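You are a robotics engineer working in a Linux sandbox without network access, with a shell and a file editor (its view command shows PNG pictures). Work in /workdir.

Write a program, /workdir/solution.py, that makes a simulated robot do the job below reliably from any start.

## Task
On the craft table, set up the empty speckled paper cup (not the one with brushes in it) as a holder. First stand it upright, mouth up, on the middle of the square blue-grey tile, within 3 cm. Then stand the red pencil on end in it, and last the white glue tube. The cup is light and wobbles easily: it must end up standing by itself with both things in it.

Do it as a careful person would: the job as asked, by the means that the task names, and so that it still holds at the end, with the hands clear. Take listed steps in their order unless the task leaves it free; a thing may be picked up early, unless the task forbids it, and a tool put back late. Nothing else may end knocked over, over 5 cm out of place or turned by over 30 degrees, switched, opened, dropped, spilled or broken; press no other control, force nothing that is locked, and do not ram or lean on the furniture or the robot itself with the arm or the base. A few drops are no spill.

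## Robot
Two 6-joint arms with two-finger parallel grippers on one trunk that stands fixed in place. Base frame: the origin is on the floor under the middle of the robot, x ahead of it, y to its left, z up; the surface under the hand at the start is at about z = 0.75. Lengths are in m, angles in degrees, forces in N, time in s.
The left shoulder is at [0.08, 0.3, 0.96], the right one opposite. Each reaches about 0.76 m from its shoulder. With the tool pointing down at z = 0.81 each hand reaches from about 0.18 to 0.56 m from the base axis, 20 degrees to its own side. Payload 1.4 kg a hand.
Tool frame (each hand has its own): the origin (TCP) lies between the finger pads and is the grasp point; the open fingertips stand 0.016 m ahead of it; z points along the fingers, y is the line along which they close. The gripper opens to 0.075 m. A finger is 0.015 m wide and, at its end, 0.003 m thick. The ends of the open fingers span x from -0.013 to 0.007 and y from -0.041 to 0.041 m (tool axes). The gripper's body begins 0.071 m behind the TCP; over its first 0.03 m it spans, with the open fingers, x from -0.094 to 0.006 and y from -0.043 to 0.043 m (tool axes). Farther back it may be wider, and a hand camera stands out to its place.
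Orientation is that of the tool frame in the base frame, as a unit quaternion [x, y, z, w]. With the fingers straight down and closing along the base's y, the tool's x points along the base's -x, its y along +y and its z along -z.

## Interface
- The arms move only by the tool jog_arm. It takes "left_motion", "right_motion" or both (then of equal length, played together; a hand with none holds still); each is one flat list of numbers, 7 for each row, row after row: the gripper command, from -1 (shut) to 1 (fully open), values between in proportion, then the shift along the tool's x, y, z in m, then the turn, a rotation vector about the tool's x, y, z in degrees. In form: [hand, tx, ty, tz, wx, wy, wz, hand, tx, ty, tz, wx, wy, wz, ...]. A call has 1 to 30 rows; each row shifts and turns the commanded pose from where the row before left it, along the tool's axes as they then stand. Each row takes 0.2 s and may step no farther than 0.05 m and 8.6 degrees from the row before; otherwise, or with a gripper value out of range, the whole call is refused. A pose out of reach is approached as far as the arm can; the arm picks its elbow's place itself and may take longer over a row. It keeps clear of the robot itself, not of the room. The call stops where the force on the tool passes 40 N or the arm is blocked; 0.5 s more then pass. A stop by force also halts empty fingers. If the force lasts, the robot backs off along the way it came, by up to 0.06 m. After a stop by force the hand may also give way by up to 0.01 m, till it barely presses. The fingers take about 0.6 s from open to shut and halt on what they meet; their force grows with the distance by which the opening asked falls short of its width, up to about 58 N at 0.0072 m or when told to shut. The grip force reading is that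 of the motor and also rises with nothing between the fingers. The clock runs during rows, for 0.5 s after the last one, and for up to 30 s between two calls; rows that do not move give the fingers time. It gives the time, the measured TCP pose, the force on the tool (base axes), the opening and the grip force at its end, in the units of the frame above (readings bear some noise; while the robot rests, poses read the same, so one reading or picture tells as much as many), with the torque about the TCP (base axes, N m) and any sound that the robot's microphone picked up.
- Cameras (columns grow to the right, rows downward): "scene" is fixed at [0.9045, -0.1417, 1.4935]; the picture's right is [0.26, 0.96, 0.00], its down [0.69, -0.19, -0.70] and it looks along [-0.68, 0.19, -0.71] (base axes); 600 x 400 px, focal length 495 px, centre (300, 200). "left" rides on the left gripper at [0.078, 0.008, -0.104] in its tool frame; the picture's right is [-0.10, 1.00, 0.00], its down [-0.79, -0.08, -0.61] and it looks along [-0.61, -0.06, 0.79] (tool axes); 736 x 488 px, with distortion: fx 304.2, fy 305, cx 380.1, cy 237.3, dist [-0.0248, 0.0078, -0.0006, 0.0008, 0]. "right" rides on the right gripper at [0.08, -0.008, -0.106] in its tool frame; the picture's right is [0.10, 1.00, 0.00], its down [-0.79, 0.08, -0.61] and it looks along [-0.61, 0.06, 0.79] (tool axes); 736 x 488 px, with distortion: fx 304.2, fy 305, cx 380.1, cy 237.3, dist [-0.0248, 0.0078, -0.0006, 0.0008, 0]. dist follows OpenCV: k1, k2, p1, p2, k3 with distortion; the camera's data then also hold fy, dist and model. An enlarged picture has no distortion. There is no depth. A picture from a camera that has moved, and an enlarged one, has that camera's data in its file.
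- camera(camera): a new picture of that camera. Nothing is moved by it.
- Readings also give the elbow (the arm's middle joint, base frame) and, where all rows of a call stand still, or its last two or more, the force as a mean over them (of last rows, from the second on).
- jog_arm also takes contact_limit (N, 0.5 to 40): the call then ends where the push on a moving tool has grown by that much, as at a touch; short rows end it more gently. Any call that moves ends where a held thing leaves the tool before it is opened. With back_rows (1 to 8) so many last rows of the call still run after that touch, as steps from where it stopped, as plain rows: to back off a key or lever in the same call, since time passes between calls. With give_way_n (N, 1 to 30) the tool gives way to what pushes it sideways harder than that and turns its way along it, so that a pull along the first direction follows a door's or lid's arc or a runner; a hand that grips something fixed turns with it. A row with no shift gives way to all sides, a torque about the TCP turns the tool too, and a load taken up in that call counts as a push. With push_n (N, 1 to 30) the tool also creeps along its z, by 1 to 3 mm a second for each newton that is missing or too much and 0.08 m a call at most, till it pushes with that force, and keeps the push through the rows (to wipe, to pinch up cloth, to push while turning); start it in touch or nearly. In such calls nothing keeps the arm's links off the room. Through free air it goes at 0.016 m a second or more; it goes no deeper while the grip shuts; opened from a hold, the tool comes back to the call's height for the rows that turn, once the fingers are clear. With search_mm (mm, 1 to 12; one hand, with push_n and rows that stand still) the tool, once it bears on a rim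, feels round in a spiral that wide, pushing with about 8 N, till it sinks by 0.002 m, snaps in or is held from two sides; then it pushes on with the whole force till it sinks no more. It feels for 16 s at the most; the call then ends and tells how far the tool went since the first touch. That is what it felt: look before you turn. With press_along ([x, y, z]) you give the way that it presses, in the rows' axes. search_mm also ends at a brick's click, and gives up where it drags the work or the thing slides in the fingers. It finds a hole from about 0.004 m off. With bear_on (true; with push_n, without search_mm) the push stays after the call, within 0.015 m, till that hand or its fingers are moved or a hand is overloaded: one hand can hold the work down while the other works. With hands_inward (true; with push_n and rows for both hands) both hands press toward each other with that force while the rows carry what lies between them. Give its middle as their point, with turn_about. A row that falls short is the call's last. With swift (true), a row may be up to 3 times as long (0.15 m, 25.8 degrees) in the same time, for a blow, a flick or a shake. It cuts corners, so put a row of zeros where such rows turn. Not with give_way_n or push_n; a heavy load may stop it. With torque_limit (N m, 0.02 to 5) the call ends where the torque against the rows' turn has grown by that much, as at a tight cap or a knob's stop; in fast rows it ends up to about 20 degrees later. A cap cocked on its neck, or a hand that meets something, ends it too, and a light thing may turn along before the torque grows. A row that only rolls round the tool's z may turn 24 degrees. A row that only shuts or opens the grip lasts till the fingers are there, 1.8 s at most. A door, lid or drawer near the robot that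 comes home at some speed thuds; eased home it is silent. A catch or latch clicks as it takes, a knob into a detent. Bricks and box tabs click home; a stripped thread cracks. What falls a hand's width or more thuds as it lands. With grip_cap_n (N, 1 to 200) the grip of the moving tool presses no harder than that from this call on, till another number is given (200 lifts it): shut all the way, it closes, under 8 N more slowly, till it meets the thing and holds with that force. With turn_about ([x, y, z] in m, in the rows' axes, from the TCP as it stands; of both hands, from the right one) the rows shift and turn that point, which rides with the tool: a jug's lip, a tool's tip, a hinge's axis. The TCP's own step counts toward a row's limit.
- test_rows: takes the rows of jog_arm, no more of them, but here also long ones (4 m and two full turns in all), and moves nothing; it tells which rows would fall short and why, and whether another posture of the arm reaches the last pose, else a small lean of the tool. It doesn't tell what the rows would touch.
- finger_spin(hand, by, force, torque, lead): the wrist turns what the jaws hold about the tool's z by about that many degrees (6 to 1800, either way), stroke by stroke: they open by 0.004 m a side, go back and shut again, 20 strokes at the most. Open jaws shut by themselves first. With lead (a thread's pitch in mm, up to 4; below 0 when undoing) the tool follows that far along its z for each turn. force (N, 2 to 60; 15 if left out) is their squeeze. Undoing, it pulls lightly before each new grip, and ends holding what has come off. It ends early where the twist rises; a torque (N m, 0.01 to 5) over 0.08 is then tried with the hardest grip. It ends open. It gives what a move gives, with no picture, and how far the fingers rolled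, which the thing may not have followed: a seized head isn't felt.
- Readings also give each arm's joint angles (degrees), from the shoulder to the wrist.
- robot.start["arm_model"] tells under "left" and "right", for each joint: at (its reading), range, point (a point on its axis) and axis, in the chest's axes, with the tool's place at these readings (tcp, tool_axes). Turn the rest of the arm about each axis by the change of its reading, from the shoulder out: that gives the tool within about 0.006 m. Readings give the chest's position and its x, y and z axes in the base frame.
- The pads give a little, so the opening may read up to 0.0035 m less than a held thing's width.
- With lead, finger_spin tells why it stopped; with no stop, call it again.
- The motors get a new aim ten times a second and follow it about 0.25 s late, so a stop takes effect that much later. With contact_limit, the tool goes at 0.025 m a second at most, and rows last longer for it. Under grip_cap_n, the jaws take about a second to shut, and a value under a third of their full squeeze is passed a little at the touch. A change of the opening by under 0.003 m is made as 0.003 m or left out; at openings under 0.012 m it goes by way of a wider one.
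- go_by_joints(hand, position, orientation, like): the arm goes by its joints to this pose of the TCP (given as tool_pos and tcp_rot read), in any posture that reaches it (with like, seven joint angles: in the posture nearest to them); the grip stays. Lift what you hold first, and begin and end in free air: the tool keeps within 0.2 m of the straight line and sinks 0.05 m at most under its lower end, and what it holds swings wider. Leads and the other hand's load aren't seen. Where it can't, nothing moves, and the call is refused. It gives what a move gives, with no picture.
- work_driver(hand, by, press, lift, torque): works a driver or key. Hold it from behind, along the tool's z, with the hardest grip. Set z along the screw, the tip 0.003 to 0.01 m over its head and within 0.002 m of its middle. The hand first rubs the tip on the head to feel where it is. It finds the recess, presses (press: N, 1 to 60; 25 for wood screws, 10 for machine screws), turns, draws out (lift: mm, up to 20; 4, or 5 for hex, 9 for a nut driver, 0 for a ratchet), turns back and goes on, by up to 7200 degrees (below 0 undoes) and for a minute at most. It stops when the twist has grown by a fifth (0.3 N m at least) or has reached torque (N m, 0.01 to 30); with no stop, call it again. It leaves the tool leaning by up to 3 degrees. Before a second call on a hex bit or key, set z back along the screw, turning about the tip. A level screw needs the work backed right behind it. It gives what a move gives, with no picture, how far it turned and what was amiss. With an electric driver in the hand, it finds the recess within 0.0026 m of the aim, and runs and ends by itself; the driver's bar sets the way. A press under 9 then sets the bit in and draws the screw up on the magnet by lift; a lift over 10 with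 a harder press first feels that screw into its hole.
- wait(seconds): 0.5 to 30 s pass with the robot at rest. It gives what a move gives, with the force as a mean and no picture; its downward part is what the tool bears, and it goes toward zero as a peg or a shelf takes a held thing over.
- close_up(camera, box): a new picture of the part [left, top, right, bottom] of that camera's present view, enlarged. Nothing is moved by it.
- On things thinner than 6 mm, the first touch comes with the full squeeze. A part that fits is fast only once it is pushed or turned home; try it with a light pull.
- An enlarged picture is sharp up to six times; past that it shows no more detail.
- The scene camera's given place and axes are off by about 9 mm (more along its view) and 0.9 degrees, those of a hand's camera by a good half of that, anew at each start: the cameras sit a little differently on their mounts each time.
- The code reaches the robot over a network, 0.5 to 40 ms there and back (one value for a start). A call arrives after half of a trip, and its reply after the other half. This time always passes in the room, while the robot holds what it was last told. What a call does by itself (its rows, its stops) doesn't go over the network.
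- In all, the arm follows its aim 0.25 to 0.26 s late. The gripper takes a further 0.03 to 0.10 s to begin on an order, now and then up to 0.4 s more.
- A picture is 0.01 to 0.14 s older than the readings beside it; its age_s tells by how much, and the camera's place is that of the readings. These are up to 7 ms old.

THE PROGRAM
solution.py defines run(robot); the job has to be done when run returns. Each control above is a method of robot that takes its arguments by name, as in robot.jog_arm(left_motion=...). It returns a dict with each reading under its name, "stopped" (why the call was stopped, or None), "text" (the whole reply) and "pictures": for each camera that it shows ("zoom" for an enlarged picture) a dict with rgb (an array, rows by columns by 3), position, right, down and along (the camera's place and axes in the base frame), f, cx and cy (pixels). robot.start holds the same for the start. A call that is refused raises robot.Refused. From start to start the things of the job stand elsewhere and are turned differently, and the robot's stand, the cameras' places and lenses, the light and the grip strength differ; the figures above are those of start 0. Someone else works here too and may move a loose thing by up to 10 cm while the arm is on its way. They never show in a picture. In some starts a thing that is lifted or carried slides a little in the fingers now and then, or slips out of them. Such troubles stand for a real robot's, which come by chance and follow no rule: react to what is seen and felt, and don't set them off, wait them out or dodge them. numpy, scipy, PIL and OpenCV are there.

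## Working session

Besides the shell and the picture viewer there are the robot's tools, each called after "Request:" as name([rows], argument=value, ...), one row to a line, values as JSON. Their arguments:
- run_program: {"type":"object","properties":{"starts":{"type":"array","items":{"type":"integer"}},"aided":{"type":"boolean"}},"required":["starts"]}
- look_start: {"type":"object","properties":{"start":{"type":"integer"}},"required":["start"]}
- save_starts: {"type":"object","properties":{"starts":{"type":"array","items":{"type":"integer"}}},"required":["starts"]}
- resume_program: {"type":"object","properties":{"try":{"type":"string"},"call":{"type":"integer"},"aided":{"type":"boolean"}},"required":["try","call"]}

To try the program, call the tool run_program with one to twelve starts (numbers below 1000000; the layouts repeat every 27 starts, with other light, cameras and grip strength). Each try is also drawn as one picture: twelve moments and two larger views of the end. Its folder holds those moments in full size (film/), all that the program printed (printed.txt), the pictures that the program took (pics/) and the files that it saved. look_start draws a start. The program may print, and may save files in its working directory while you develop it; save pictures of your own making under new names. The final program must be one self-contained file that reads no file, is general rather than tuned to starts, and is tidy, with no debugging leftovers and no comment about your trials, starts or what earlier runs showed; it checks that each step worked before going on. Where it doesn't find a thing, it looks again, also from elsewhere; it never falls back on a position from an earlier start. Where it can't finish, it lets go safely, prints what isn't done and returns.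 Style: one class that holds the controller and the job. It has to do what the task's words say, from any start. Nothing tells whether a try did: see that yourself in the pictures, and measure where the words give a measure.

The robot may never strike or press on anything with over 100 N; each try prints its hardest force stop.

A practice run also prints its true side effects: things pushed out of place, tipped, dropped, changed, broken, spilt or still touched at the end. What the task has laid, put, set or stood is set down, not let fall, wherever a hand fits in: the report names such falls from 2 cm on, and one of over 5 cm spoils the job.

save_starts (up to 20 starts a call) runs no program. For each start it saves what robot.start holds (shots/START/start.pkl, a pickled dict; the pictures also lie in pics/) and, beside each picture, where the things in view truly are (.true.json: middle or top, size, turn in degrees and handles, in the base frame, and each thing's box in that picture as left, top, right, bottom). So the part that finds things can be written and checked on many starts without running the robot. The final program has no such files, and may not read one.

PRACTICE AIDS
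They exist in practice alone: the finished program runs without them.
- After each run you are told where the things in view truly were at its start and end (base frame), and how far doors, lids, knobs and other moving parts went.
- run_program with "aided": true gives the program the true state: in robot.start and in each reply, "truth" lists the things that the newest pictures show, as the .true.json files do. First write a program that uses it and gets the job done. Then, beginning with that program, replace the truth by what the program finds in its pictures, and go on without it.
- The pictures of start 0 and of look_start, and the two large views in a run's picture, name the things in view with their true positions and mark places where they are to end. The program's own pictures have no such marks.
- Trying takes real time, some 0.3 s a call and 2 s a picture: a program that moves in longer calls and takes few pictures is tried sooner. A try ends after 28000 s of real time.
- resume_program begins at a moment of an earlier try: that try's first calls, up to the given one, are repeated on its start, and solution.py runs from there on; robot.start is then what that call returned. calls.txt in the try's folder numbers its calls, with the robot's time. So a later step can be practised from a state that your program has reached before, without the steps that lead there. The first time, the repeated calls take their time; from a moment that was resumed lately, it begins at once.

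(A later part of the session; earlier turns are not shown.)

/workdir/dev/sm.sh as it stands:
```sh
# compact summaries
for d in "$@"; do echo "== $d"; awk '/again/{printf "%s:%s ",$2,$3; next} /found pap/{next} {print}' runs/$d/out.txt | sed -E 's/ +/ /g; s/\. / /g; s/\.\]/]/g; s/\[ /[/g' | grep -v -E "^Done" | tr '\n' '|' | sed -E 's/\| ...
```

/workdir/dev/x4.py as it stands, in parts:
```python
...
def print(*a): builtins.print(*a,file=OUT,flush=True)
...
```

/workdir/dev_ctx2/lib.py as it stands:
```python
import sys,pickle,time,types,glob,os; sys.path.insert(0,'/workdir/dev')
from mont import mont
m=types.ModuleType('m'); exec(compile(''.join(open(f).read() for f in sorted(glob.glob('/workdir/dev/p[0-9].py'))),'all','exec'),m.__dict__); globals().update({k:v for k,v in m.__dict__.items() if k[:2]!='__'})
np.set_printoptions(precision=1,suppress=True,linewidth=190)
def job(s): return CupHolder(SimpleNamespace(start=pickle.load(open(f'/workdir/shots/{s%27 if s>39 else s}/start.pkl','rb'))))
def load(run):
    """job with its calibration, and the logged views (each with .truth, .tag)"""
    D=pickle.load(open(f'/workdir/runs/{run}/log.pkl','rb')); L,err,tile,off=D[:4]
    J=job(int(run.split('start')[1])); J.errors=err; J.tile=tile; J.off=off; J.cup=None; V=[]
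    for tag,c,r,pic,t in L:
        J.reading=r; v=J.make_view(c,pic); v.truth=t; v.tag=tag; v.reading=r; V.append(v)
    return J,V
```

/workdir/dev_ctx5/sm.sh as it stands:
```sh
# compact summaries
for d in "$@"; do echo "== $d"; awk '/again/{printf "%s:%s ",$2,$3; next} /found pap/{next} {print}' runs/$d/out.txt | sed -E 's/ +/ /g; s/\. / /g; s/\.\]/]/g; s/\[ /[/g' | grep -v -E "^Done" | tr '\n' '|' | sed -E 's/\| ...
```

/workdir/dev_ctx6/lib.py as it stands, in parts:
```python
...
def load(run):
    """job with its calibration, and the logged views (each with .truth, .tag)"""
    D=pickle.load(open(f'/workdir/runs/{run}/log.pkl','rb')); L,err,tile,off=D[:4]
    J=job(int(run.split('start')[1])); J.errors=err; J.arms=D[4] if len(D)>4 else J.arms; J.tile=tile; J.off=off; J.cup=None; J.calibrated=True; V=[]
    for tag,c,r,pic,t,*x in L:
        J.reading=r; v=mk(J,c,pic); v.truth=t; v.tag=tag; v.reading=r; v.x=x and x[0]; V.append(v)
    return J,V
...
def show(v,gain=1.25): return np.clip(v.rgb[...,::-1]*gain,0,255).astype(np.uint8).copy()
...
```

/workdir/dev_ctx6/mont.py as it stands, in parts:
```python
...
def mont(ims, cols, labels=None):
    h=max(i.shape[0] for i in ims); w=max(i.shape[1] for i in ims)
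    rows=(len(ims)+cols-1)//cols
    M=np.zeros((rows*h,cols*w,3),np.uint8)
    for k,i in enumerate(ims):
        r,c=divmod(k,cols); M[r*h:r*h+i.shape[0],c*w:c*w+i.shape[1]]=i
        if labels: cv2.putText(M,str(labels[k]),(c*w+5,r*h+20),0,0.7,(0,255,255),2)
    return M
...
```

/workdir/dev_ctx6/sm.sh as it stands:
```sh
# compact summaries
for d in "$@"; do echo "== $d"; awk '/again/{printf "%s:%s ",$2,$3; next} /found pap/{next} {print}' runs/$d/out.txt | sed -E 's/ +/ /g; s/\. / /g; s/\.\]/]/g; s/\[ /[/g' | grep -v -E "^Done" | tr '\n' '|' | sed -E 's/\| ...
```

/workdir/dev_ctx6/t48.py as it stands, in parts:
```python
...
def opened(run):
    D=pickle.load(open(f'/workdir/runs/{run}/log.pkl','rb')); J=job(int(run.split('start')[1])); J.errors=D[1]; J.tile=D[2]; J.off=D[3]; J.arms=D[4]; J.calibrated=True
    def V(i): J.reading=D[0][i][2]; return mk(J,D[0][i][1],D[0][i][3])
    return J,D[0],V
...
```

Request:
run_program(starts=[330,331,332,333,334,335,336,337,338,339], aided=true)

```text
start 330: the program ran to its end; ended at 525 s after 250 calls; force stops 0; side effects: none; picture: runs/031_start330/film.png
truly, at the start (base frame, m): paper cup middle [0.552, 0.068, 0.806], turned -90.0 degrees; work tile top [0.318, 0.023, 0.756], turned -95.0 degrees; pencil middle [0.43, 0.171, 0.754], turned -25.0 degrees; glue tube middle [0.391, -0.097, 0.756], turned -86.0 degrees; phone side button middle [0.362, -0.334, 0.755], slid to -0.0 (shut 0.0, open 0.001); clay cat charm middle [0.41, -0.24, 0.757], turned -90.0 degrees; unpainted heart middle [0.384, 0.35, 0.754], turned -80.0 degrees; mobile phone middle [0.327, -0.299, 0.755], turned -83.0 degrees; unpainted bear middle [0.321, 0.31, 0.754], turned -75.0 degrees; yellow swivel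 ring middle [0.405, -0.217, 0.752], turned to -0.0 degrees (shut -100.0, open 100.0); unpainted heart middle [0.399, 0.416, 0.754], turned -125.0 degrees; unpainted bear middle [0.301, 0.38, 0.754], turned -110.0 degrees; findings case middle [0.516, -0.239, 0.758], turned -15.0 degrees; jump ring middle [0.523, -0.259, 0.752], turned -30.0 degrees; bear key charm middle [0.396, -0.167, 0.754], turned -90.0 degrees; jump ring middle [0.528, -0.242, 0.752], turned -90.0 degrees
truly, at the end (base frame, m): paper cup middle [0.321, 0.022, 0.812], turned -97.0 degrees; work tile top [0.318, 0.023, 0.756], turned -95.0 degrees; pencil middle [0.342, 0.006, 0.845], turned -38.0 degrees; glue tube middle [0.323, 0.027, 0.811], turned -69.0 degrees; phone side button middle [0.362, -0.334, 0.755], slid to -0.0 (shut 0.0, open 0.001); mobile phone middle [0.327, -0.299, 0.755], turned -83.0 degrees; clay cat charm middle [0.41, -0.24, 0.757], turned -90.0 degrees; unpainted heart middle [0.384, 0.35, 0.754], turned -80.0 degrees; unpainted bear middle [0.321, 0.31, 0.754], turned -75.0 degrees; yellow swivel ring middle [0.405, -0.217, 0.752], turned to -0.0 degrees (shut -100.0, open 100.0); unpainted bear middle [0.301, 0.38, 0.754], turned -110.0 degrees; unpainted heart middle [0.399, 0.416, 0.754], turned -125.0 degrees; bear key charm middle [0.396, -0.167, 0.754], turned -90.0 degrees; case snap tab middle [0.52, -0.152, 0.817], turned to -0.0 degrees (shut 0.0, open 25.0); findings case middle [0.516, -0.239, 0.758], turned -15.0 degrees; jump ring middle [0.523, -0.259, 0.752], turned -30.0 degrees
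truly, parts that move: phone side button slides from 0 (shut) to 1 (open) mm: -0 at the start, -0 to -0 on the way, -0 at the end; yellow swivel ring turns from -100 (shut) to 100 (open) degrees: -0 at the start, -0 to -0 on the way, -0 at the end; blue clasp gate turns from 0 (shut) to 28 (open) degrees: -0 at the start, -0 to -0 on the way, -0 at the end; blue swivel ring turns from 0 (shut) to 360 (open) degrees: -0 at the start, -0 to -0 on the way, -0 at the end; chain link turns from -100 (shut) to 100 (open) degrees: -0.1 at the start, -0.1 to -0.1 on the way, -0.1 at the end; case snap tab turns from 0 (shut) to 25 (open) degrees: -0 at the start, -0 to -0 on the way, -0 at the end; case lid turns from 0 (shut) to 136 (open) degrees: 136.2 at the start, 136.2 to 136.2 on the way, 136.2 at the end; pliers handle turns from 0 (shut) to 34 (open) degrees: -0 at the start, -0 to -0 on the way, -0 at the end

start 331: the program ran to its end; ended at 543 s after 249 calls; force stops 0; side effects: none; picture: runs/031_start331/film.png
truly, at the start (base frame, m): paper cup middle [0.652, -0.032, 0.806], turned -90.0 degrees; work tile top [0.427, -0.044, 0.756], turned 87.0 degrees; pencil middle [0.433, 0.15, 0.754], turned 2.0 degrees; glue tube middle [0.491, -0.197, 0.756], turned -86.0 degrees; unpainted bear middle [0.401, 0.28, 0.754], turned -110.0 degrees; unpainted bear middle [0.421, 0.21, 0.754], turned -75.0 degrees; acrylic clay roller middle [0.46, 0.393, 0.762], turned -87.0 degrees; mobile phone middle [0.427, -0.399, 0.755], turned -83.0 degrees; bear key charm middle [0.496, -0.267, 0.754], turned -90.0 degrees; unpainted heart middle [0.484, 0.25, 0.754], turned -80.0 degrees; unpainted heart middle [0.499, 0.316, 0.754], turned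 -125.0 degrees; yellow swivel ring middle [0.505, -0.317, 0.752], turned to -0.0 degrees (shut -100.0, open 100.0); clay cat charm middle [0.51, -0.34, 0.757], turned -90.0 degrees; clay star bead middle [0.512, -0.216, 0.754], turned -91.0 degrees; glue cap middle [0.542, -0.194, 0.759], turned -86.0 degrees; star key clasp middle [0.511, -0.152, 0.752], turned -90.0 degrees
truly, at the end (base frame, m): paper cup middle [0.43, -0.046, 0.812], turned -96.0 degrees; work tile top [0.427, -0.044, 0.756], turned 87.0 degrees; pencil middle [0.451, -0.064, 0.845], turned -43.0 degrees; glue tube middle [0.44, -0.037, 0.814], turned -67.0 degrees; unpainted bear middle [0.401, 0.28, 0.754], turned -110.0 degrees; unpainted bear middle [0.421, 0.21, 0.754], turned -75.0 degrees; mobile phone middle [0.427, -0.399, 0.755], turned -83.0 degrees; acrylic clay roller middle [0.46, 0.393, 0.762], turned -87.0 degrees; bear key charm middle [0.496, -0.267, 0.754], turned -90.0 degrees; unpainted heart middle [0.484, 0.25, 0.754], turned -80.0 degrees; unpainted heart middle [0.499, 0.316, 0.754], turned -125.0 degrees; yellow swivel ring middle [0.505, -0.317, 0.752], turned to -0.0 degrees (shut -100.0, open 100.0); clay cat charm middle [0.51, -0.34, 0.757], turned -90.0 degrees; clay star bead middle [0.518, -0.236, 0.754], turned -169.0 degrees; star key clasp middle [0.511, -0.152, 0.752], turned -90.0 degrees; case snap tab middle [0.62, -0.252, 0.817], turned to -0.0 degrees (shut 0.0, open 25.0)
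truly, parts that move: yellow swivel ring turns from -100 (shut) to 100 (open) degrees: -0 at the start, -0 to -0 on the way, -0 at the end; blue swivel ring turns from 0 (shut) to 360 (open) degrees: -0 at the start, -0 to -0 on the way, -0 at the end; blue clasp gate turns from 0 (shut) to 28 (open) degrees: -0 at the start, -0 to -0 on the way, -0 at the end; case snap tab turns from 0 (shut) to 25 (open) degrees: -0 at the start, -0 to -0 on the way, -0 at the end; case lid turns from 0 (shut) to 136 (open) degrees: 136.2 at the start, 136.2 to 136.2 on the way, 136.2 at the end; box flap turns from 178 (shut) to 0 (open) degrees: -0 at the start, -0 to -0 on the way, -0 at the end; pliers handle turns from 0 (shut) to 34 (open) degrees: -0 at the start, -0 to -0 on the way, -0 at the end; chain link turns from -100 (shut) to 100 (open) degrees: 0.1 at the start, 0.1 to 0.1 on the way, 0.1 at the end

start 332: the program ran to its end; ended at 565 s after 265 calls; force stops 0; side effects: none; picture: runs/031_start332/film.png
truly, at the start (base frame, m): paper cup middle [0.602, 0.018, 0.806], turned -90.0 degrees; work tile top [0.381, 0.009, 0.756], turned -95.0 degrees; pencil middle [0.54, 0.17, 0.754], turned 167.0 degrees; glue tube middle [0.441, -0.147, 0.756], turned -86.0 degrees; unpainted heart middle [0.434, 0.3, 0.754], turned -80.0 degrees; mobile phone middle [0.377, -0.349, 0.755], turned -83.0 degrees; unpainted bear middle [0.371, 0.26, 0.754], turned -75.0 degrees; clay cat charm middle [0.46, -0.29, 0.757], turned -90.0 degrees; unpainted bear middle [0.351, 0.33, 0.754], turned -110.0 degrees; yellow swivel ring middle [0.455, -0.267, 0.752], turned to -0.0 degrees (shut -100.0, open 100.0); unpainted heart middle [0.449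, 0.366, 0.754], turned -125.0 degrees; bear key charm middle [0.446, -0.217, 0.754], turned -90.0 degrees; acrylic clay roller middle [0.41, 0.443, 0.762], turned -87.0 degrees; clay star bead middle [0.462, -0.166, 0.754], turned -91.0 degrees; case snap tab middle [0.57, -0.202, 0.817], turned to -0.0 degrees (shut 0.0, open 25.0); findings case middle [0.566, -0.289, 0.758], turned -15.0 degrees
truly, at the end (base frame, m): paper cup middle [0.381, 0.008, 0.812], turned -108.0 degrees; work tile top [0.381, 0.009, 0.756], turned -95.0 degrees; pencil middle [0.403, -0.007, 0.845], turned -32.0 degrees; glue tube middle [0.383, 0.012, 0.811], turned -59.0 degrees; unpainted bear middle [0.371, 0.26, 0.754], turned -75.0 degrees; unpainted bear middle [0.351, 0.33, 0.754], turned -110.0 degrees; unpainted heart middle [0.434, 0.3, 0.754], turned -80.0 degrees; mobile phone middle [0.377, -0.349, 0.755], turned -83.0 degrees; clay cat charm middle [0.46, -0.29, 0.757], turned -90.0 degrees; yellow swivel ring middle [0.455, -0.267, 0.752], turned to -0.0 degrees (shut -100.0, open 100.0); unpainted heart middle [0.449, 0.366, 0.754], turned -125.0 degrees; bear key charm middle [0.446, -0.217, 0.754], turned -90.0 degrees; acrylic clay roller middle [0.41, 0.443, 0.762], turned -87.0 degrees; case snap tab middle [0.57, -0.202, 0.817], turned to -0.0 degrees (shut 0.0, open 25.0); clay star bead middle [0.462, -0.166, 0.754], turned -91.0 degrees; findings case middle [0.566, -0.289, 0.758], turned -15.0 degrees
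truly, parts that move: yellow swivel ring turns from -100 (shut) to 100 (open) degrees: -0 at the start, -0 to -0 on the way, -0 at the end; case snap tab turns from 0 (shut) to 25 (open) degrees: -0 at the start, -0 to -0 on the way, -0 at the end; blue clasp gate turns from 0 (shut) to 28 (open) degrees: -0 at the start, -0 to -0 on the way, -0 at the end; blue swivel ring turns from 0 (shut) to 360 (open) degrees: -0 at the start, -0 to -0 on the way, -0 at the end; case lid turns from 0 (shut) to 136 (open) degrees: 136.2 at the start, 136.2 to 136.2 on the way, 136.2 at the end; box flap turns from 178 (shut) to 0 (open) degrees: -0 at the start, -0 to -0 on the way, -0 at the end; pliers handle turns from 0 (shut) to 34 (open) degrees: -0 at the start, -0 to -0 on the way, -0 at the end; pink clasp gate turns from 0 (shut) to 28 (open) degrees: -0 at the start, -0 to -0 on the way, -0 at the end

start 333: the program ran to its end; ended at 507 s after 238 calls; force stops 0; side effects: none; picture: runs/031_start333/film.png
truly, at the start (base frame, m): paper cup middle [0.602, 0.018, 0.806], turned -90.0 degrees; work tile top [0.37, 0.042, 0.756], turned 175.0 degrees; pencil middle [0.57, 0.206, 0.754], turned -161.0 degrees; glue tube middle [0.441, -0.147, 0.756], turned -86.0 degrees; unpainted heart middle [0.434, 0.3, 0.754], turned -80.0 degrees; mobile phone middle [0.377, -0.349, 0.755], turned -83.0 degrees; unpainted bear middle [0.371, 0.26, 0.754], turned -75.0 degrees; clay cat charm middle [0.46, -0.29, 0.757], turned -90.0 degrees; unpainted bear middle [0.351, 0.33, 0.754], turned -110.0 degrees; yellow swivel ring middle [0.455, -0.267, 0.752], turned to -0.0 degrees (shut -100.0, open 100.0); unpainted heart middle [0.449, 0.366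, 0.754], turned -125.0 degrees; bear key charm middle [0.446, -0.217, 0.754], turned -90.0 degrees; acrylic clay roller middle [0.41, 0.443, 0.762], turned -87.0 degrees; clay star bead middle [0.462, -0.166, 0.754], turned -91.0 degrees; case snap tab middle [0.57, -0.202, 0.817], turned to -0.0 degrees (shut 0.0, open 25.0); findings case middle [0.566, -0.289, 0.758], turned -15.0 degrees
truly, at the end (base frame, m): paper cup middle [0.374, 0.041, 0.812], turned -96.0 degrees; pencil middle [0.396, 0.024, 0.845], turned -36.0 degrees; glue tube middle [0.38, 0.045, 0.812], turned -59.0 degrees; mobile phone middle [0.377, -0.349, 0.755], turned -83.0 degrees; unpainted bear middle [0.371, 0.26, 0.754], turned -75.0 degrees; unpainted bear middle [0.351, 0.33, 0.754], turned -110.0 degrees; clay cat charm middle [0.46, -0.29, 0.757], turned -90.0 degrees; unpainted heart middle [0.434, 0.3, 0.754], turned -80.0 degrees; yellow swivel ring middle [0.455, -0.267, 0.752], turned to -0.0 degrees (shut -100.0, open 100.0); bear key charm middle [0.446, -0.217, 0.754], turned -90.0 degrees; unpainted heart middle [0.449, 0.366, 0.754], turned -125.0 degrees; acrylic clay roller middle [0.41, 0.443, 0.762], turned -87.0 degrees; clay star bead middle [0.462, -0.166, 0.754], turned -91.0 degrees; case snap tab middle [0.57, -0.202, 0.817], turned to -0.0 degrees (shut 0.0, open 25.0); glue cap middle [0.399, 0.057, 0.857], turned -59.0 degrees; case lid middle [0.583, -0.226, 0.786], turned to 136.2 degrees (shut 0.0, open 136.0)
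truly, parts that move: yellow swivel ring turns from -100 (shut) to 100 (open) degrees: -0 at the start, -0 to -0 on the way, -0 at the end; case snap tab turns from 0 (shut) to 25 (open) degrees: -0 at the start, -0 to -0 on the way, -0 at the end; blue clasp gate turns from 0 (shut) to 28 (open) degrees: -0 at the start, -0 to -0 on the way, -0 at the end; blue swivel ring turns from 0 (shut) to 360 (open) degrees: -0 at the start, -0 to -0 on the way, -0 at the end; case lid turns from 0 (shut) to 136 (open) degrees: 136.2 at the start, 136.2 to 136.2 on the way, 136.2 at the end; box flap turns from 178 (shut) to 0 (open) degrees: -0 at the start, -0 to -0 on the way, -0 at the end; pliers handle turns from 0 (shut) to 34 (open) degrees: -0 at the start, -0 to -0 on the way, -0 at the end; pink swivel ring turns from 0 (shut) to 360 (open) degrees: -0 at the start, -0 to -0 on the way, -0 at the end

start 334: the program ran to its end; ended at 505 s after 224 calls; force stops 0; side effects: none; picture: runs/031_start334/film.png
truly, at the start (base frame, m): paper cup middle [0.602, -0.032, 0.806], turned -90.0 degrees; work tile top [0.37, 0.027, 0.756], turned -57.0 degrees; pencil middle [0.533, 0.128, 0.754], turned 105.0 degrees; glue tube middle [0.441, -0.197, 0.756], turned -86.0 degrees; unpainted bear middle [0.351, 0.28, 0.754], turned -110.0 degrees; unpainted heart middle [0.449, 0.316, 0.754], turned -125.0 degrees; bear key charm middle [0.446, -0.267, 0.754], turned -90.0 degrees; yellow swivel ring middle [0.455, -0.317, 0.752], turned to -0.0 degrees (shut -100.0, open 100.0); unpainted heart middle [0.434, 0.25, 0.754], turned -80.0 degrees; clay cat charm middle [0.46, -0.34, 0.757], turned -90.0 degrees; acrylic clay roller middle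 [0.41, 0.393, 0.762], turned -87.0 degrees; unpainted bear middle [0.371, 0.21, 0.754], turned -75.0 degrees; mobile phone middle [0.377, -0.399, 0.755], turned -83.0 degrees; clay star bead middle [0.462, -0.216, 0.754], turned -91.0 degrees; glue cap middle [0.492, -0.194, 0.759], turned -86.0 degrees; case snap tab middle [0.57, -0.252, 0.817], turned to -0.0 degrees (shut 0.0, open 25.0)
truly, at the end (base frame, m): paper cup middle [0.374, 0.026, 0.812], turned -107.0 degrees; pencil middle [0.386, 0.003, 0.845], turned -66.0 degrees; glue tube middle [0.376, 0.032, 0.811], turned -63.0 degrees; unpainted bear middle [0.351, 0.28, 0.754], turned -110.0 degrees; bear key charm middle [0.446, -0.267, 0.754], turned -90.0 degrees; unpainted heart middle [0.449, 0.316, 0.754], turned -125.0 degrees; unpainted heart middle [0.434, 0.25, 0.754], turned -80.0 degrees; yellow swivel ring middle [0.455, -0.317, 0.752], turned to -0.0 degrees (shut -100.0, open 100.0); acrylic clay roller middle [0.41, 0.393, 0.762], turned -87.0 degrees; clay cat charm middle [0.46, -0.34, 0.757], turned -90.0 degrees; unpainted bear middle [0.371, 0.21, 0.754], turned -75.0 degrees; mobile phone middle [0.377, -0.399, 0.755], turned -83.0 degrees; clay star bead middle [0.462, -0.216, 0.754], turned -91.0 degrees; case snap tab middle [0.57, -0.252, 0.817], turned to -0.0 degrees (shut 0.0, open 25.0); star key clasp middle [0.461, -0.152, 0.752], turned -90.0 degrees; blue clasp gate middle [0.455, -0.147, 0.752], turned to -0.0 degrees (shut 0.0, open 28.0)
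truly, parts that move: yellow swivel ring turns from -100 (shut) to 100 (open) degrees: -0 at the start, -0 to -0 on the way, -0 at the end; case snap tab turns from 0 (shut) to 25 (open) degrees: -0 at the start, -0 to -0 on the way, -0 at the end; blue clasp gate turns from 0 (shut) to 28 (open) degrees: -0 at the start, -0 to -0 on the way, -0 at the end; blue swivel ring turns from 0 (shut) to 360 (open) degrees: -0 at the start, -0 to -0 on the way, -0 at the end; pliers handle turns from 0 (shut) to 34 (open) degrees: -0 at the start, -0 to -0 on the way, -0 at the end; case lid turns from 0 (shut) to 136 (open) degrees: 136.2 at the start, 136.2 to 136.2 on the way, 136.2 at the end; box flap turns from 178 (shut) to 0 (open) degrees: -0 at the start, -0 to -0 on the way, -0 at the end; chain link turns from -100 (shut) to 100 (open) degrees: -0.1 at the start, -0.1 to -0.1 on the way, -0.1 at the end

start 335: the program ran to its end; ended at 527 s after 240 calls; force stops 0; side effects: none; picture: runs/031_start335/film.png
truly, at the start (base frame, m): paper cup middle [0.602, 0.018, 0.806], turned -90.0 degrees; work tile top [0.382, 0.008, 0.756], turned -100.0 degrees; pencil middle [0.549, 0.186, 0.754], turned 5.0 degrees; glue tube middle [0.441, -0.147, 0.756], turned -86.0 degrees; unpainted heart middle [0.434, 0.3, 0.754], turned -80.0 degrees; mobile phone middle [0.377, -0.349, 0.755], turned -83.0 degrees; unpainted bear middle [0.371, 0.26, 0.754], turned -75.0 degrees; clay cat charm middle [0.46, -0.29, 0.757], turned -90.0 degrees; unpainted bear middle [0.351, 0.33, 0.754], turned -110.0 degrees; yellow swivel ring middle [0.455, -0.267, 0.752], turned to -0.0 degrees (shut -100.0, open 100.0); unpainted heart middle [0.449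, 0.366, 0.754], turned -125.0 degrees; bear key charm middle [0.446, -0.217, 0.754], turned -90.0 degrees; acrylic clay roller middle [0.41, 0.443, 0.762], turned -87.0 degrees; clay star bead middle [0.462, -0.166, 0.754], turned -91.0 degrees; case snap tab middle [0.57, -0.202, 0.817], turned to -0.0 degrees (shut 0.0, open 25.0); findings case middle [0.566, -0.289, 0.758], turned -15.0 degrees
truly, at the end (base frame, m): paper cup middle [0.384, 0.008, 0.812], turned -100.0 degrees; work tile top [0.382, 0.008, 0.756], turned -100.0 degrees; pencil middle [0.41, -0.005, 0.846], turned 160.0 degrees; glue tube middle [0.386, 0.011, 0.811], turned -41.0 degrees; unpainted bear middle [0.371, 0.26, 0.754], turned -75.0 degrees; unpainted bear middle [0.351, 0.33, 0.754], turned -110.0 degrees; mobile phone middle [0.377, -0.349, 0.755], turned -83.0 degrees; unpainted heart middle [0.434, 0.3, 0.754], turned -80.0 degrees; clay cat charm middle [0.46, -0.29, 0.757], turned -90.0 degrees; yellow swivel ring middle [0.455, -0.267, 0.752], turned to -0.0 degrees (shut -100.0, open 100.0); unpainted heart middle [0.449, 0.366, 0.754], turned -125.0 degrees; bear key charm middle [0.446, -0.217, 0.754], turned -90.0 degrees; acrylic clay roller middle [0.41, 0.443, 0.762], turned -87.0 degrees; clay star bead middle [0.462, -0.166, 0.754], turned -91.0 degrees; case snap tab middle [0.57, -0.202, 0.817], turned to -0.0 degrees (shut 0.0, open 25.0); case lid middle [0.583, -0.226, 0.786], turned to 136.2 degrees (shut 0.0, open 136.0)
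truly, parts that move: yellow swivel ring turns from -100 (shut) to 100 (open) degrees: -0 at the start, -0 to -0 on the way, -0 at the end; case snap tab turns from 0 (shut) to 25 (open) degrees: -0 at the start, -0 to -0 on the way, -0 at the end; blue clasp gate turns from 0 (shut) to 28 (open) degrees: -0 at the start, -0 to -0 on the way, -0 at the end; blue swivel ring turns from 0 (shut) to 360 (open) degrees: -0 at the start, -0 to -0 on the way, -0 at the end; case lid turns from 0 (shut) to 136 (open) degrees: 136.2 at the start, 136.2 to 136.2 on the way, 136.2 at the end; box flap turns from 178 (shut) to 0 (open) degrees: -0 at the start, -0 to -0 on the way, -0 at the end; pliers handle turns from 0 (shut) to 34 (open) degrees: -0 at the start, -0 to -0 on the way, -0 at the end; pink clasp gate turns from 0 (shut) to 28 (open) degrees: -0 at the start, -0 to -0 on the way, -0 at the end

start 336: the program ran to its end; ended at 460 s after 225 calls; force stops 0; side effects: none; picture: runs/031_start336/film.png
truly, at the start (base frame, m): paper cup middle [0.602, 0.018, 0.806], turned -90.0 degrees; work tile top [0.42, 0.0, 0.756], turned -90.0 degrees; pencil middle [0.461, 0.178, 0.754], turned 161.0 degrees; glue tube middle [0.441, -0.147, 0.756], turned -86.0 degrees; unpainted heart middle [0.434, 0.3, 0.754], turned -80.0 degrees; mobile phone middle [0.377, -0.349, 0.755], turned -83.0 degrees; unpainted bear middle [0.371, 0.26, 0.754], turned -75.0 degrees; clay cat charm middle [0.46, -0.29, 0.757], turned -90.0 degrees; unpainted bear middle [0.351, 0.33, 0.754], turned -110.0 degrees; yellow swivel ring middle [0.455, -0.267, 0.752], turned to -0.0 degrees (shut -100.0, open 100.0); phone side button middle [0.412, -0.384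, 0.755], slid to -0.0 (shut 0.0, open 0.001); unpainted heart middle [0.449, 0.366, 0.754], turned -125.0 degrees; bear key charm middle [0.446, -0.217, 0.754], turned -90.0 degrees; acrylic clay roller middle [0.41, 0.443, 0.762], turned -87.0 degrees; clay star bead middle [0.462, -0.166, 0.754], turned -91.0 degrees; findings case middle [0.566, -0.289, 0.758], turned -15.0 degrees
truly, at the end (base frame, m): paper cup middle [0.426, 0.002, 0.812], turned -106.0 degrees; work tile top [0.42, 0.0, 0.756], turned -90.0 degrees; pencil middle [0.45, -0.014, 0.846], turned 142.0 degrees; glue tube middle [0.429, 0.005, 0.811], turned -51.0 degrees; unpainted bear middle [0.371, 0.26, 0.754], turned -75.0 degrees; unpainted bear middle [0.351, 0.33, 0.754], turned -110.0 degrees; mobile phone middle [0.377, -0.349, 0.755], turned -83.0 degrees; unpainted heart middle [0.434, 0.3, 0.754], turned -80.0 degrees; clay cat charm middle [0.46, -0.29, 0.757], turned -90.0 degrees; yellow swivel ring middle [0.455, -0.267, 0.752], turned to -0.0 degrees (shut -100.0, open 100.0); phone side button middle [0.412, -0.384, 0.755], slid to -0.0 (shut 0.0, open 0.001); unpainted heart middle [0.449, 0.366, 0.754], turned -125.0 degrees; bear key charm middle [0.446, -0.217, 0.754], turned -90.0 degrees; acrylic clay roller middle [0.41, 0.443, 0.762], turned -87.0 degrees; clay star bead middle [0.462, -0.166, 0.754], turned -91.0 degrees; case snap tab middle [0.57, -0.202, 0.817], turned to -0.0 degrees (shut 0.0, open 25.0)
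truly, parts that move: yellow swivel ring turns from -100 (shut) to 100 (open) degrees: -0 at the start, -0 to -0 on the way, -0 at the end; phone side button slides from 0 (shut) to 1 (open) mm: -0 at the start, -0 to -0 on the way, -0 at the end; blue clasp gate turns from 0 (shut) to 28 (open) degrees: -0 at the start, -0 to -0 on the way, -0 at the end; blue swivel ring turns from 0 (shut) to 360 (open) degrees: -0 at the start, -0 to -0 on the way, -0 at the end; case snap tab turns from 0 (shut) to 25 (open) degrees: -0 at the start, -0 to -0 on the way, -0 at the end; case lid turns from 0 (shut) to 136 (open) degrees: 136.2 at the start, 136.2 to 136.2 on the way, 136.2 at the end; box flap turns from 178 (shut) to 0 (open) degrees: -0 at the start, -0 to -0 on the way, -0 at the end; pliers handle turns from 0 (shut) to 34 (open) degrees: -0 at the start, -0 to -0 on the way, -0 at the end

start 337: the program ran to its end; ended at 459 s after 219 calls; force stops 0; side effects: none; picture: runs/031_start337/film.png
truly, at the start (base frame, m): paper cup middle [0.602, -0.032, 0.806], turned -90.0 degrees; work tile top [0.414, -0.004, 0.756], turned 92.0 degrees; pencil middle [0.451, 0.127, 0.754], turned 7.0 degrees; glue tube middle [0.441, -0.197, 0.756], turned -86.0 degrees; unpainted bear middle [0.351, 0.28, 0.754], turned -110.0 degrees; bear key charm middle [0.446, -0.267, 0.754], turned -90.0 degrees; unpainted heart middle [0.449, 0.316, 0.754], turned -125.0 degrees; yellow swivel ring middle [0.455, -0.317, 0.752], turned to -0.0 degrees (shut -100.0, open 100.0); unpainted heart middle [0.434, 0.25, 0.754], turned -80.0 degrees; clay cat charm middle [0.46, -0.34, 0.757], turned -90.0 degrees; acrylic clay roller middle [0.41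, 0.393, 0.762], turned -87.0 degrees; unpainted bear middle [0.371, 0.21, 0.754], turned -75.0 degrees; mobile phone middle [0.377, -0.399, 0.755], turned -83.0 degrees; clay star bead middle [0.462, -0.216, 0.754], turned -91.0 degrees; glue cap middle [0.492, -0.194, 0.759], turned -86.0 degrees; case snap tab middle [0.57, -0.252, 0.817], turned to -0.0 degrees (shut 0.0, open 25.0)
truly, at the end (base frame, m): paper cup middle [0.421, -0.006, 0.812], turned -101.0 degrees; work tile top [0.414, -0.004, 0.756], turned 92.0 degrees; pencil middle [0.44, -0.025, 0.845], turned -58.0 degrees; glue tube middle [0.424, -0.003, 0.811], turned -62.0 degrees; unpainted bear middle [0.351, 0.28, 0.754], turned -110.0 degrees; bear key charm middle [0.446, -0.267, 0.754], turned -90.0 degrees; unpainted heart middle [0.449, 0.316, 0.754], turned -125.0 degrees; unpainted heart middle [0.434, 0.25, 0.754], turned -80.0 degrees; yellow swivel ring middle [0.455, -0.317, 0.752], turned to -0.0 degrees (shut -100.0, open 100.0); clay cat charm middle [0.46, -0.34, 0.757], turned -90.0 degrees; acrylic clay roller middle [0.41, 0.393, 0.762], turned -87.0 degrees; unpainted bear middle [0.371, 0.21, 0.754], turned -75.0 degrees; mobile phone middle [0.377, -0.399, 0.755], turned -83.0 degrees; clay star bead middle [0.462, -0.216, 0.754], turned -91.0 degrees; case snap tab middle [0.57, -0.252, 0.817], turned to -0.0 degrees (shut 0.0, open 25.0); star key clasp middle [0.461, -0.152, 0.752], turned -90.0 degrees
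truly, parts that move: yellow swivel ring turns from -100 (shut) to 100 (open) degrees: -0 at the start, -0 to -0 on the way, -0 at the end; case snap tab turns from 0 (shut) to 25 (open) degrees: -0 at the start, -0 to -0 on the way, -0 at the end; blue clasp gate turns from 0 (shut) to 28 (open) degrees: -0 at the start, -0 to -0 on the way, -0 at the end; blue swivel ring turns from 0 (shut) to 360 (open) degrees: -0 at the start, -0 to -0 on the way, -0 at the end; pliers handle turns from 0 (shut) to 34 (open) degrees: -0 at the start, -0 to -0 on the way, -0 at the end; case lid turns from 0 (shut) to 136 (open) degrees: 136.2 at the start, 136.2 to 136.2 on the way, 136.2 at the end; box flap turns from 178 (shut) to 0 (open) degrees: -0 at the start, -0 to -0 on the way, -0 at the end; chain link turns from -100 (shut) to 100 (open) degrees: -0.1 at the start, -0.1 to -0.1 on the way, -0.1 at the end

start 338: the program ran to its end; ended at 447 s after 210 calls; force stops 0; side effects: none; picture: runs/031_start338/film.png
truly, at the start (base frame, m): paper cup middle [0.602, 0.068, 0.806], turned -90.0 degrees; work tile top [0.375, 0.043, 0.756], turned 1.0 degrees; pencil middle [0.377, 0.214, 0.754], turned -6.0 degrees; glue tube middle [0.441, -0.097, 0.756], turned -86.0 degrees; mobile phone middle [0.377, -0.299, 0.755], turned -83.0 degrees; phone side button middle [0.412, -0.334, 0.755], slid to -0.0 (shut 0.0, open 0.001); unpainted bear middle [0.371, 0.31, 0.754], turned -75.0 degrees; unpainted heart middle [0.434, 0.35, 0.754], turned -80.0 degrees; clay cat charm middle [0.46, -0.24, 0.757], turned -90.0 degrees; unpainted bear middle [0.351, 0.38, 0.754], turned -110.0 degrees; yellow swivel ring middle [0.455, -0.217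, 0.752], turned to -0.0 degrees (shut -100.0, open 100.0); unpainted heart middle [0.449, 0.416, 0.754], turned -125.0 degrees; bear key charm middle [0.446, -0.167, 0.754], turned -90.0 degrees; star key clasp middle [0.4, -0.449, 0.752], turned -90.0 degrees; pink clasp gate middle [0.393, -0.458, 0.752], turned to -0.0 degrees (shut 0.0, open 28.0); pink swivel ring middle [0.412, -0.472, 0.752], turned to -0.0 degrees (shut 0.0, open 360.0)
truly, at the end (base frame, m): paper cup middle [0.381, 0.038, 0.812], turned -102.0 degrees; work tile top [0.375, 0.043, 0.756], turned 1.0 degrees; pencil middle [0.4, 0.019, 0.845], turned -42.0 degrees; glue tube middle [0.382, 0.043, 0.811], turned -56.0 degrees; mobile phone middle [0.377, -0.299, 0.755], turned -83.0 degrees; phone side button middle [0.412, -0.334, 0.755], slid to -0.0 (shut 0.0, open 0.001); unpainted bear middle [0.371, 0.31, 0.754], turned -75.0 degrees; unpainted heart middle [0.434, 0.35, 0.754], turned -80.0 degrees; clay cat charm middle [0.46, -0.24, 0.757], turned -90.0 degrees; unpainted bear middle [0.351, 0.38, 0.754], turned -110.0 degrees; yellow swivel ring middle [0.455, -0.217, 0.752], turned to -0.0 degrees (shut -100.0, open 100.0); unpainted heart middle [0.449, 0.416, 0.754], turned -125.0 degrees; bear key charm middle [0.446, -0.167, 0.754], turned -90.0 degrees; star key clasp middle [0.4, -0.449, 0.752], turned -90.0 degrees; pink clasp gate middle [0.393, -0.458, 0.752], turned to -0.0 degrees (shut 0.0, open 28.0); pink swivel ring middle [0.412, -0.472, 0.752], turned to -0.0 degrees (shut 0.0, open 360.0)
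truly, parts that move: phone side button slides from 0 (shut) to 1 (open) mm: -0 at the start, -0 to -0 on the way, -0 at the end; yellow swivel ring turns from -100 (shut) to 100 (open) degrees: -0 at the start, -0 to -0 on the way, -0 at the end; pink clasp gate turns from 0 (shut) to 28 (open) degrees: -0 at the start, -0 to -0 on the way, -0 at the end; pink swivel ring turns from 0 (shut) to 360 (open) degrees: -0 at the start, -0 to -0 on the way, -0 at the end; blue clasp gate turns from 0 (shut) to 28 (open) degrees: -0 at the start, -0 to -0 on the way, -0 at the end; blue swivel ring turns from 0 (shut) to 360 (open) degrees: -0 at the start, -0 to -0 on the way, -0 at the end; case snap tab turns from 0 (shut) to 25 (open) degrees: -0 at the start, -0 to -0 on the way, -0 at the end; case lid turns from 0 (shut) to 136 (open) degrees: 136.2 at the start, 136.2 to 136.2 on the way, 136.2 at the end

start 339: the program ran to its end; ended at 499 s after 252 calls; force stops 0; side effects: none; picture: runs/031_start339/film.png
truly, at the start (base frame, m): paper cup middle [0.652, 0.018, 0.806], turned -90.0 degrees; work tile top [0.427, 0.014, 0.756], turned 2.0 degrees; pencil middle [0.539, 0.144, 0.754], turned 12.0 degrees; glue tube middle [0.491, -0.147, 0.756], turned -86.0 degrees; unpainted bear middle [0.401, 0.33, 0.754], turned -110.0 degrees; unpainted bear middle [0.421, 0.26, 0.754], turned -75.0 degrees; mobile phone middle [0.427, -0.349, 0.755], turned -83.0 degrees; unpainted heart middle [0.484, 0.3, 0.754], turned -80.0 degrees; clay cat charm middle [0.51, -0.29, 0.757], turned -90.0 degrees; yellow swivel ring middle [0.505, -0.267, 0.752], turned to -0.0 degrees (shut -100.0, open 100.0); unpainted heart middle [0.499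, 0.366, 0.754], turned -125.0 degrees; bear key charm middle [0.496, -0.217, 0.754], turned -90.0 degrees; acrylic clay roller middle [0.46, 0.443, 0.762], turned -87.0 degrees; clay star bead middle [0.512, -0.166, 0.754], turned -91.0 degrees; star key clasp middle [0.45, -0.499, 0.752], turned -90.0 degrees; glue cap middle [0.542, -0.144, 0.759], turned -86.0 degrees
truly, at the end (base frame, m): paper cup middle [0.436, 0.01, 0.812], turned -96.0 degrees; work tile top [0.427, 0.014, 0.756], turned 2.0 degrees; pencil middle [0.456, -0.007, 0.845], turned -41.0 degrees; glue tube middle [0.438, 0.014, 0.811], turned -65.0 degrees; unpainted bear middle [0.401, 0.33, 0.754], turned -110.0 degrees; unpainted bear middle [0.421, 0.26, 0.754], turned -75.0 degrees; mobile phone middle [0.427, -0.349, 0.755], turned -83.0 degrees; unpainted heart middle [0.484, 0.3, 0.754], turned -80.0 degrees; clay cat charm middle [0.51, -0.29, 0.757], turned -90.0 degrees; yellow swivel ring middle [0.505, -0.267, 0.752], turned to -0.0 degrees (shut -100.0, open 100.0); bear key charm middle [0.496, -0.217, 0.754], turned -90.0 degrees; unpainted heart middle [0.499, 0.366, 0.754], turned -125.0 degrees; acrylic clay roller middle [0.46, 0.443, 0.762], turned -87.0 degrees; clay star bead middle [0.512, -0.166, 0.754], turned -91.0 degrees; case snap tab middle [0.62, -0.202, 0.817], turned to -0.0 degrees (shut 0.0, open 25.0); star key clasp middle [0.45, -0.499, 0.752], turned -90.0 degrees
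truly, parts that move: yellow swivel ring turns from -100 (shut) to 100 (open) degrees: -0 at the start, -0 to -0 on the way, -0 at the end; blue clasp gate turns from 0 (shut) to 28 (open) degrees: -0 at the start, -0 to -0 on the way, -0 at the end; blue swivel ring turns from 0 (shut) to 360 (open) degrees: -0 at the start, -0 to -0 on the way, -0 at the end; case snap tab turns from 0 (shut) to 25 (open) degrees: -0 at the start, -0 to -0 on the way, -0 at the end; box flap turns from 178 (shut) to 0 (open) degrees: -0 at the start, -0 to -0 on the way, -0 at the end; pliers handle turns from 0 (shut) to 34 (open) degrees: -0 at the start, -0 to -0 on the way, -0 at the end; case lid turns from 0 (shut) to 136 (open) degrees: 136.2 at the start, 136.2 to 136.2 on the way, 136.2 at the end; pink swivel ring turns from 0 (shut) to 360 (open) degrees: -0 at the start, -0 to -0 on the way, -0 at the end
```

```bash
cd /workdir; bash dev/sm.sh 031_start331; grep -H -E "Trouble" runs/031_*/out.txt | cut -c1-150; python3 - <<'E'
import pickle
L=pickle.load(open('runs/031_start331/log.pkl','rb'))[0]
last=None
for i,l in enumerate(L):
    t=l[4].get('clay star bead')
    if t and (t['centre'],t['yaw'])!=last: print(i,l[0],l[1],t['centre'],t['yaw']); last=(t['centre'],t['yaw'])
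E
grep -v -E "wait|sight" runs/031_start331/trace.txt | awk '$3=="pre"||$3=="held"' | tail -42 | cut -c1-200 | sed -E 's/pap \[[^]]*\] y[-0-9]+ t[0-9]+//; s/pen \[[^]]*\] y[-0-9]+ t[0-9]+//; s/ +/ /g'
```

```text
== 031_start331
cal 0.94 [3.7 1.2 0 ]| plan l 1.0 [0 38 108] [85 -6 -53]|pap:0.59 pap:0.65 took 0.0066 [-8 5 -2]| low| 18 grip 0.57 [-2 1 1 1 -8 -1 2] [-2 -2 1]
23 found pen 0.92 [438 154 754] [1 3 0] | plan l 1.3 [-11 -0 45] [100 0 7]|pen:0.92 pen:0.92 took 0.0059 [1 1 0]| 28 grip 0.84 [-0 1 5 1 -0 0 1] [1 -3 8]|pap:0.59 entry [2 -3 0 1 72 0] 0.0 pen [450 -65 845] y-44 t74| 32 in pen 0.84 [1 0 3] cup [4 -2 -0]
36 found glu 0.55 [496 -201 756] [1 -6 0] | plan r 16.2 [-11 0 45] [97 0 26] [436 -241 756] 44.0|glu:0.65 glu:0.64 Trouble: the right arm did not get where it was sent (stopped in row 4 (right hand): the held thing left the tool; the commanded pose is now the measured one).| 42 in pen 0.84 [1 0 3] glu 0.26 cup [4 -2 -0]
44 found glu 0.58 [485 -204 756] [-4 -4 0] | plan r 14.5 [-11 0 48] [100 0 0] [425 -224 756] 34.0|glu:0.65 glu:0.66 took 0.0199 [-5 -5 1]| low
48 found glu 0.61 [428 -222 756] [-3 -4 0] | plan r 6.9 [-10 0 91] [96 0 -28]|glu:0.71 glu:0.74 took 0.0164 [-4 -6 1]| 53 grip 0.44 [0 1 -0 0 -3 -1 1] [0 -5 4]|pap:0.67 entry [-15 -6 10 4 49 3] 2.0 glu [440 -37 814] y-67 t22| 57 in pen 0.84 [0 0 3] glu 0.58 [-2 1 5] cup [3 -2 -0]|pap [430 -46 812] y-96 t0 pen [451 -64 845] y-43 t74 glu [440 -37 814] y-67 t22 MB 282|
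runs/031_start331/out.txt:Trouble: the right arm did not get where it was sent (stopped in row 4 (right hand): the held thing left the tool; the comma
runs/031_start332/out.txt:Trouble: the paper cup is no longer where it was.
runs/031_start334/out.txt:Trouble: the paper cup is no longer where it was.
runs/031_start336/out.txt:Trouble: the paper cup is no longer where it was.
runs/031_start337/out.txt:Trouble: the paper cup is no longer where it was.
0 cal scene [0.512, -0.216, 0.754] -91.0
39 find paper cup left [0.518, -0.236, 0.754] -169.0
158 38 pre 354.5 r 15 [ 384 -304 940] 0.0339 [3.3, 0.4, -0.5] glu [ 485 -202 756] y-88 t86 
176 44 pre 407.6 r 18 [ 476 -205 818] 0.0347 [0.1, 0.9, 1.7] glu [ 485 -202 756] y-88 t86 
179 45 pre 410.4 r 4 [ 470 -207 793] 0.0347 [-1.7, -0.5, 1.9] glu [ 485 -202 756] y-88 t86 
180 45 pre 411.1 r 1 [ 470 -208 793] 0.0347 [-5.1, -0.7, 0.0] glu [ 485 -202 756] y-88 t86 
181 45 pre 411.9 r 1 [ 471 -207 793] 0.0347 [1.1, 0.4, 0.4] glu [ 485 -202 756] y-88 t86 
184 46 pre 414.4 r 3 [ 474 -206 783] 0.0347 [-0.3, -0.5, 2.1] glu [ 485 -202 756] y-88 t86 
185 46 pre 415.2 r 1 [ 470 -206 778] 0.0347 [0.8, -0.4, 1.4] glu [ 485 -202 756] y-88 t86 
186 46 pre 416.6 r 4 [ 470 -207 767] 0.0347 [-3.4, -0.8, 1.0] glu [ 485 -202 756] y-88 t86 
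187 46 pre 418.1 r 5 [ 471 -207 766] 0.0343 [-0.8, -0.4, 4.0] glu [ 485 -202 756] y-88 t86 
188 46 pre 420.2 r 3 [ 471 -206 766] 0.0199 [-2.2, -0.3, 3.4] glu [ 485 -202 756] y-87 t86 
189 46 pre 421.8 r 5 [ 463 -208 774] 0.0199 [-1.0, -1.3, -2.6] glu [ 477 -204 763] y-87 t88 
190 46 pre 423.2 r 4 [ 472 -206 794] 0.0199 [0.6, 0.4, -1.4] glu [ 486 -202 783] y-87 t86 
191 46 held 426.7 r 10 [ 417 -232 797] 0.0199 [0.8, 0.3, -0.9] glu [ 429 -221 787] y-57 t85 
192 46 held 427.4 r 1 [ 416 -231 796] 0.0199 [0.8, 0.2, -0.3] glu [ 427 -221 785] y-57 t85 
193 46 held 429.8 r 9 [ 416 -230 771] 0.0199 [-2.1, -0.6, 1.4] glu [ 428 -219 760] y-57 t85 
194 46 held 430.8 r 2 [ 415 -230 766] 0.0199 [-3.0, -0.5, 3.1] glu [ 427 -220 756] y-57 t86 
195 46 held 432.1 r 3 [ 413 -228 766] 0.0339 [-2.1, 0.7, 2.9] glu [ 427 -220 756] y-56 t86 
196 46 held 433.8 r 6 [ 408 -229 804] 0.0339 [-0.6, 0.1, -1.8] glu [ 427 -219 756] y-58 t86 
197 46 held 434.8 r 2 [ 413 -228 816] 0.0339 [1.8, 0.4, -1.7] glu [ 427 -219 756] y-58 t86 
205 48 pre 455.8 r 23 [ 453 -206 814] 0.0336 [-4.5, -1.3, 0.7] glu [ 427 -219 756] y-58 t86 
208 49 pre 458.3 r 3 [ 454 -206 794] 0.0336 [4.3, 1.2, 0.0] glu [ 427 -219 756] y-58 t86 
209 49 pre 459.0 r 1 [ 451 -206 792] 0.0336 [-2.2, -1.5, 0.8] glu [ 427 -219 756] y-58 t86 
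210 49 pre 459.8 r 1 [ 450 -206 791] 0.0336 [4.1, 1.0, 0.9] glu [ 427 -219 756] y-58 t86 
213 50 pre 462.3 r 3 [ 452 -206 783] 0.0336 [2.8, 0.7, 0.7] glu [ 427 -219 756] y-58 t86 
214 50 pre 463.1 r 1 [ 449 -206 777] 0.0336 [-3.8, -0.9, 1.6] glu [ 427 -219 756] y-58 t86 
215 50 pre 464.2 r 3 [ 449 -206 767] 0.0336 [-3.5, -2.4, 2.0] glu [ 427 -219 756] y-58 t86 
216 50 pre 465.8 r 5 [ 450 -205 766] 0.0336 [-2.9, -2.1, 4.1] glu [ 427 -219 756] y-58 t86 
217 50 pre 468.1 r 3 [ 450 -205 766] 0.0164 [1.4, -0.4, 4.0] glu [ 426 -219 756] y-57 t86 
218 50 pre 469.6 r 5 [ 446 -206 772] 0.0164 [-2.5, -1.2, -2.6] glu [ 423 -220 761] y-57 t87 
219 50 pre 471.0 r 4 [ 450 -205 796] 0.0164 [-5.3, -2.7, -2.2] glu [ 426 -218 784] y-57 t86 
220 50 held 474.4 l 14 [ 329 54 1050] 0.014 [2.1, -1.7, 2.2] glu [ 427 -218 784] y-57 t86 
223 51 held 482.9 r 30 [ 441 -37 1078] 0.0164 [3.5, 2.0, 1.4] glu [ 435 -35 1043] y-68 t22 
224 51 held 483.6 r 1 [ 442 -37 1075] 0.0164 [2.6, 0.7, 2.2] glu [ 435 -34 1040] y-68 t22 
229 53 held 490.1 r 12 [441 -36 996] 0.0164 [-0.2, 0.3, 2.2] glu [434 -33 962] y-61 t24 
230 53 held 491.1 r 2 [441 -36 987] 0.0164 [-3.5, -1.1, 0.8] glu [433 -34 953] y-60 t25 
231 53 held 494.0 r 12 [443 -36 903] 0.0164 [0.7, 0.8, 2.7] glu [437 -34 869] y-60 t25 
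232 53 held 496.8 r 11 [443 -36 863] 0.0164 [-1.7, 0.1, 1.3] glu [437 -35 829] y-60 t25 
233 53 held 497.5 r 1 [441 -35 862] 0.0164 [0.0, -0.8, 2.9] glu [437 -36 827] y-60 t25 
234 53 held 498.7 r 3 [442 -36 862] 0.0245 [-1.8, -2.0, 0.4] glu [439 -36 814] y-66 t22 
235 53 held 501.3 r 10 [408 -62 896] 0.0245 [2.4, 3.8, -0.8] glu [440 -37 814] y-67 t22 
236 53 held 504.6 l 14 [382 303 946] 0.014 [-2.8, -0.2, 0.2] glu [440 -37 814] y-67 t22 
237 53 held 509.6 r 22 [ 378 -306 940] 0.0245 [-3.8, 0.7, -3.6] glu [440 -37 814] y-67 t22 
```

```bash
cd /workdir; grep -v -E "wait|sight" runs/031_start331/trace.txt | awk '$1>=140 && $1<=158' | sed -E 's/pap \[[^]]*\] y[-0-9]+ t[0-9]+//; s/pen \[[^]]*\] y[-0-9]+ t[0-9]+//; s/ +/ /g' | cut -c1-220; cd dev; python3 - <<'E'
from t48 import *
J,L,V=opened('031_start331')
ims=[cv2.resize(show(V(i),1.1)[0:330,200:560],None,fx=1.1,fy=1.1) for i in (35,37,43,45)]
cv2.imwrite('v.png',mont(ims,4,[35,37,43,45]))
E
```

```text
142 35 find 326.4 r 28 [ 470 -207 942] 0.0136 [3.7, 1.1, 1.8] glu [ 491 -197 756] y-86 t86 
145 36 pre 335.8 r 22 [ 481 -199 820] 0.0336 [4.3, 1.0, 1.5] glu [ 491 -197 756] y-86 t86 
148 37 pre 338.6 r 4 [ 477 -203 796] 0.0336 [-0.5, -0.1, 2.4] glu [ 491 -197 756] y-86 t86 
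151 38 pre 341.1 r 3 [ 476 -204 779] 0.0336 [-2.8, 1.2, 2.5] glu [ 491 -197 756] y-86 t86 
152 38 pre 342.5 r 4 [ 475 -204 767] 0.0336 [1.5, 0.8, 3.3] glu [ 491 -197 756] y-86 t86 
153 38 pre 344.0 r 5 [ 475 -204 767] 0.0336 [-1.6, 1.4, 5.9] glu [ 491 -197 756] y-86 t86 
154 38 pre 346.2 r 3 [ 477 -205 767] 0.0199 [-0.8, 0.8, 5.0] glu [ 492 -200 756] y-85 t86 
155 38 pre 347.7 r 5 [ 468 -208 775] 0.0199 [0.8, 0.4, -3.1] glu [ 482 -203 762] y-86 t88 
156 38 pre 349.5 r 4 [ 477 -204 797] 0.0 [0.1, 0.3, 0.6] glu [ 485 -202 756] y-88 t86 stopped in row 4 (right hand): the held thing left the tool; the commanded pose is now the measured one 
157 38 pre 350.9 r 3 [ 477 -204 797] 0.0339 [1.0, -0.2, 0.5] glu [ 485 -202 756] y-88 t86 
158 38 pre 354.5 r 15 [ 384 -304 940] 0.0339 [3.3, 0.4, -0.5] glu [ 485 -202 756] y-88 t86 
```

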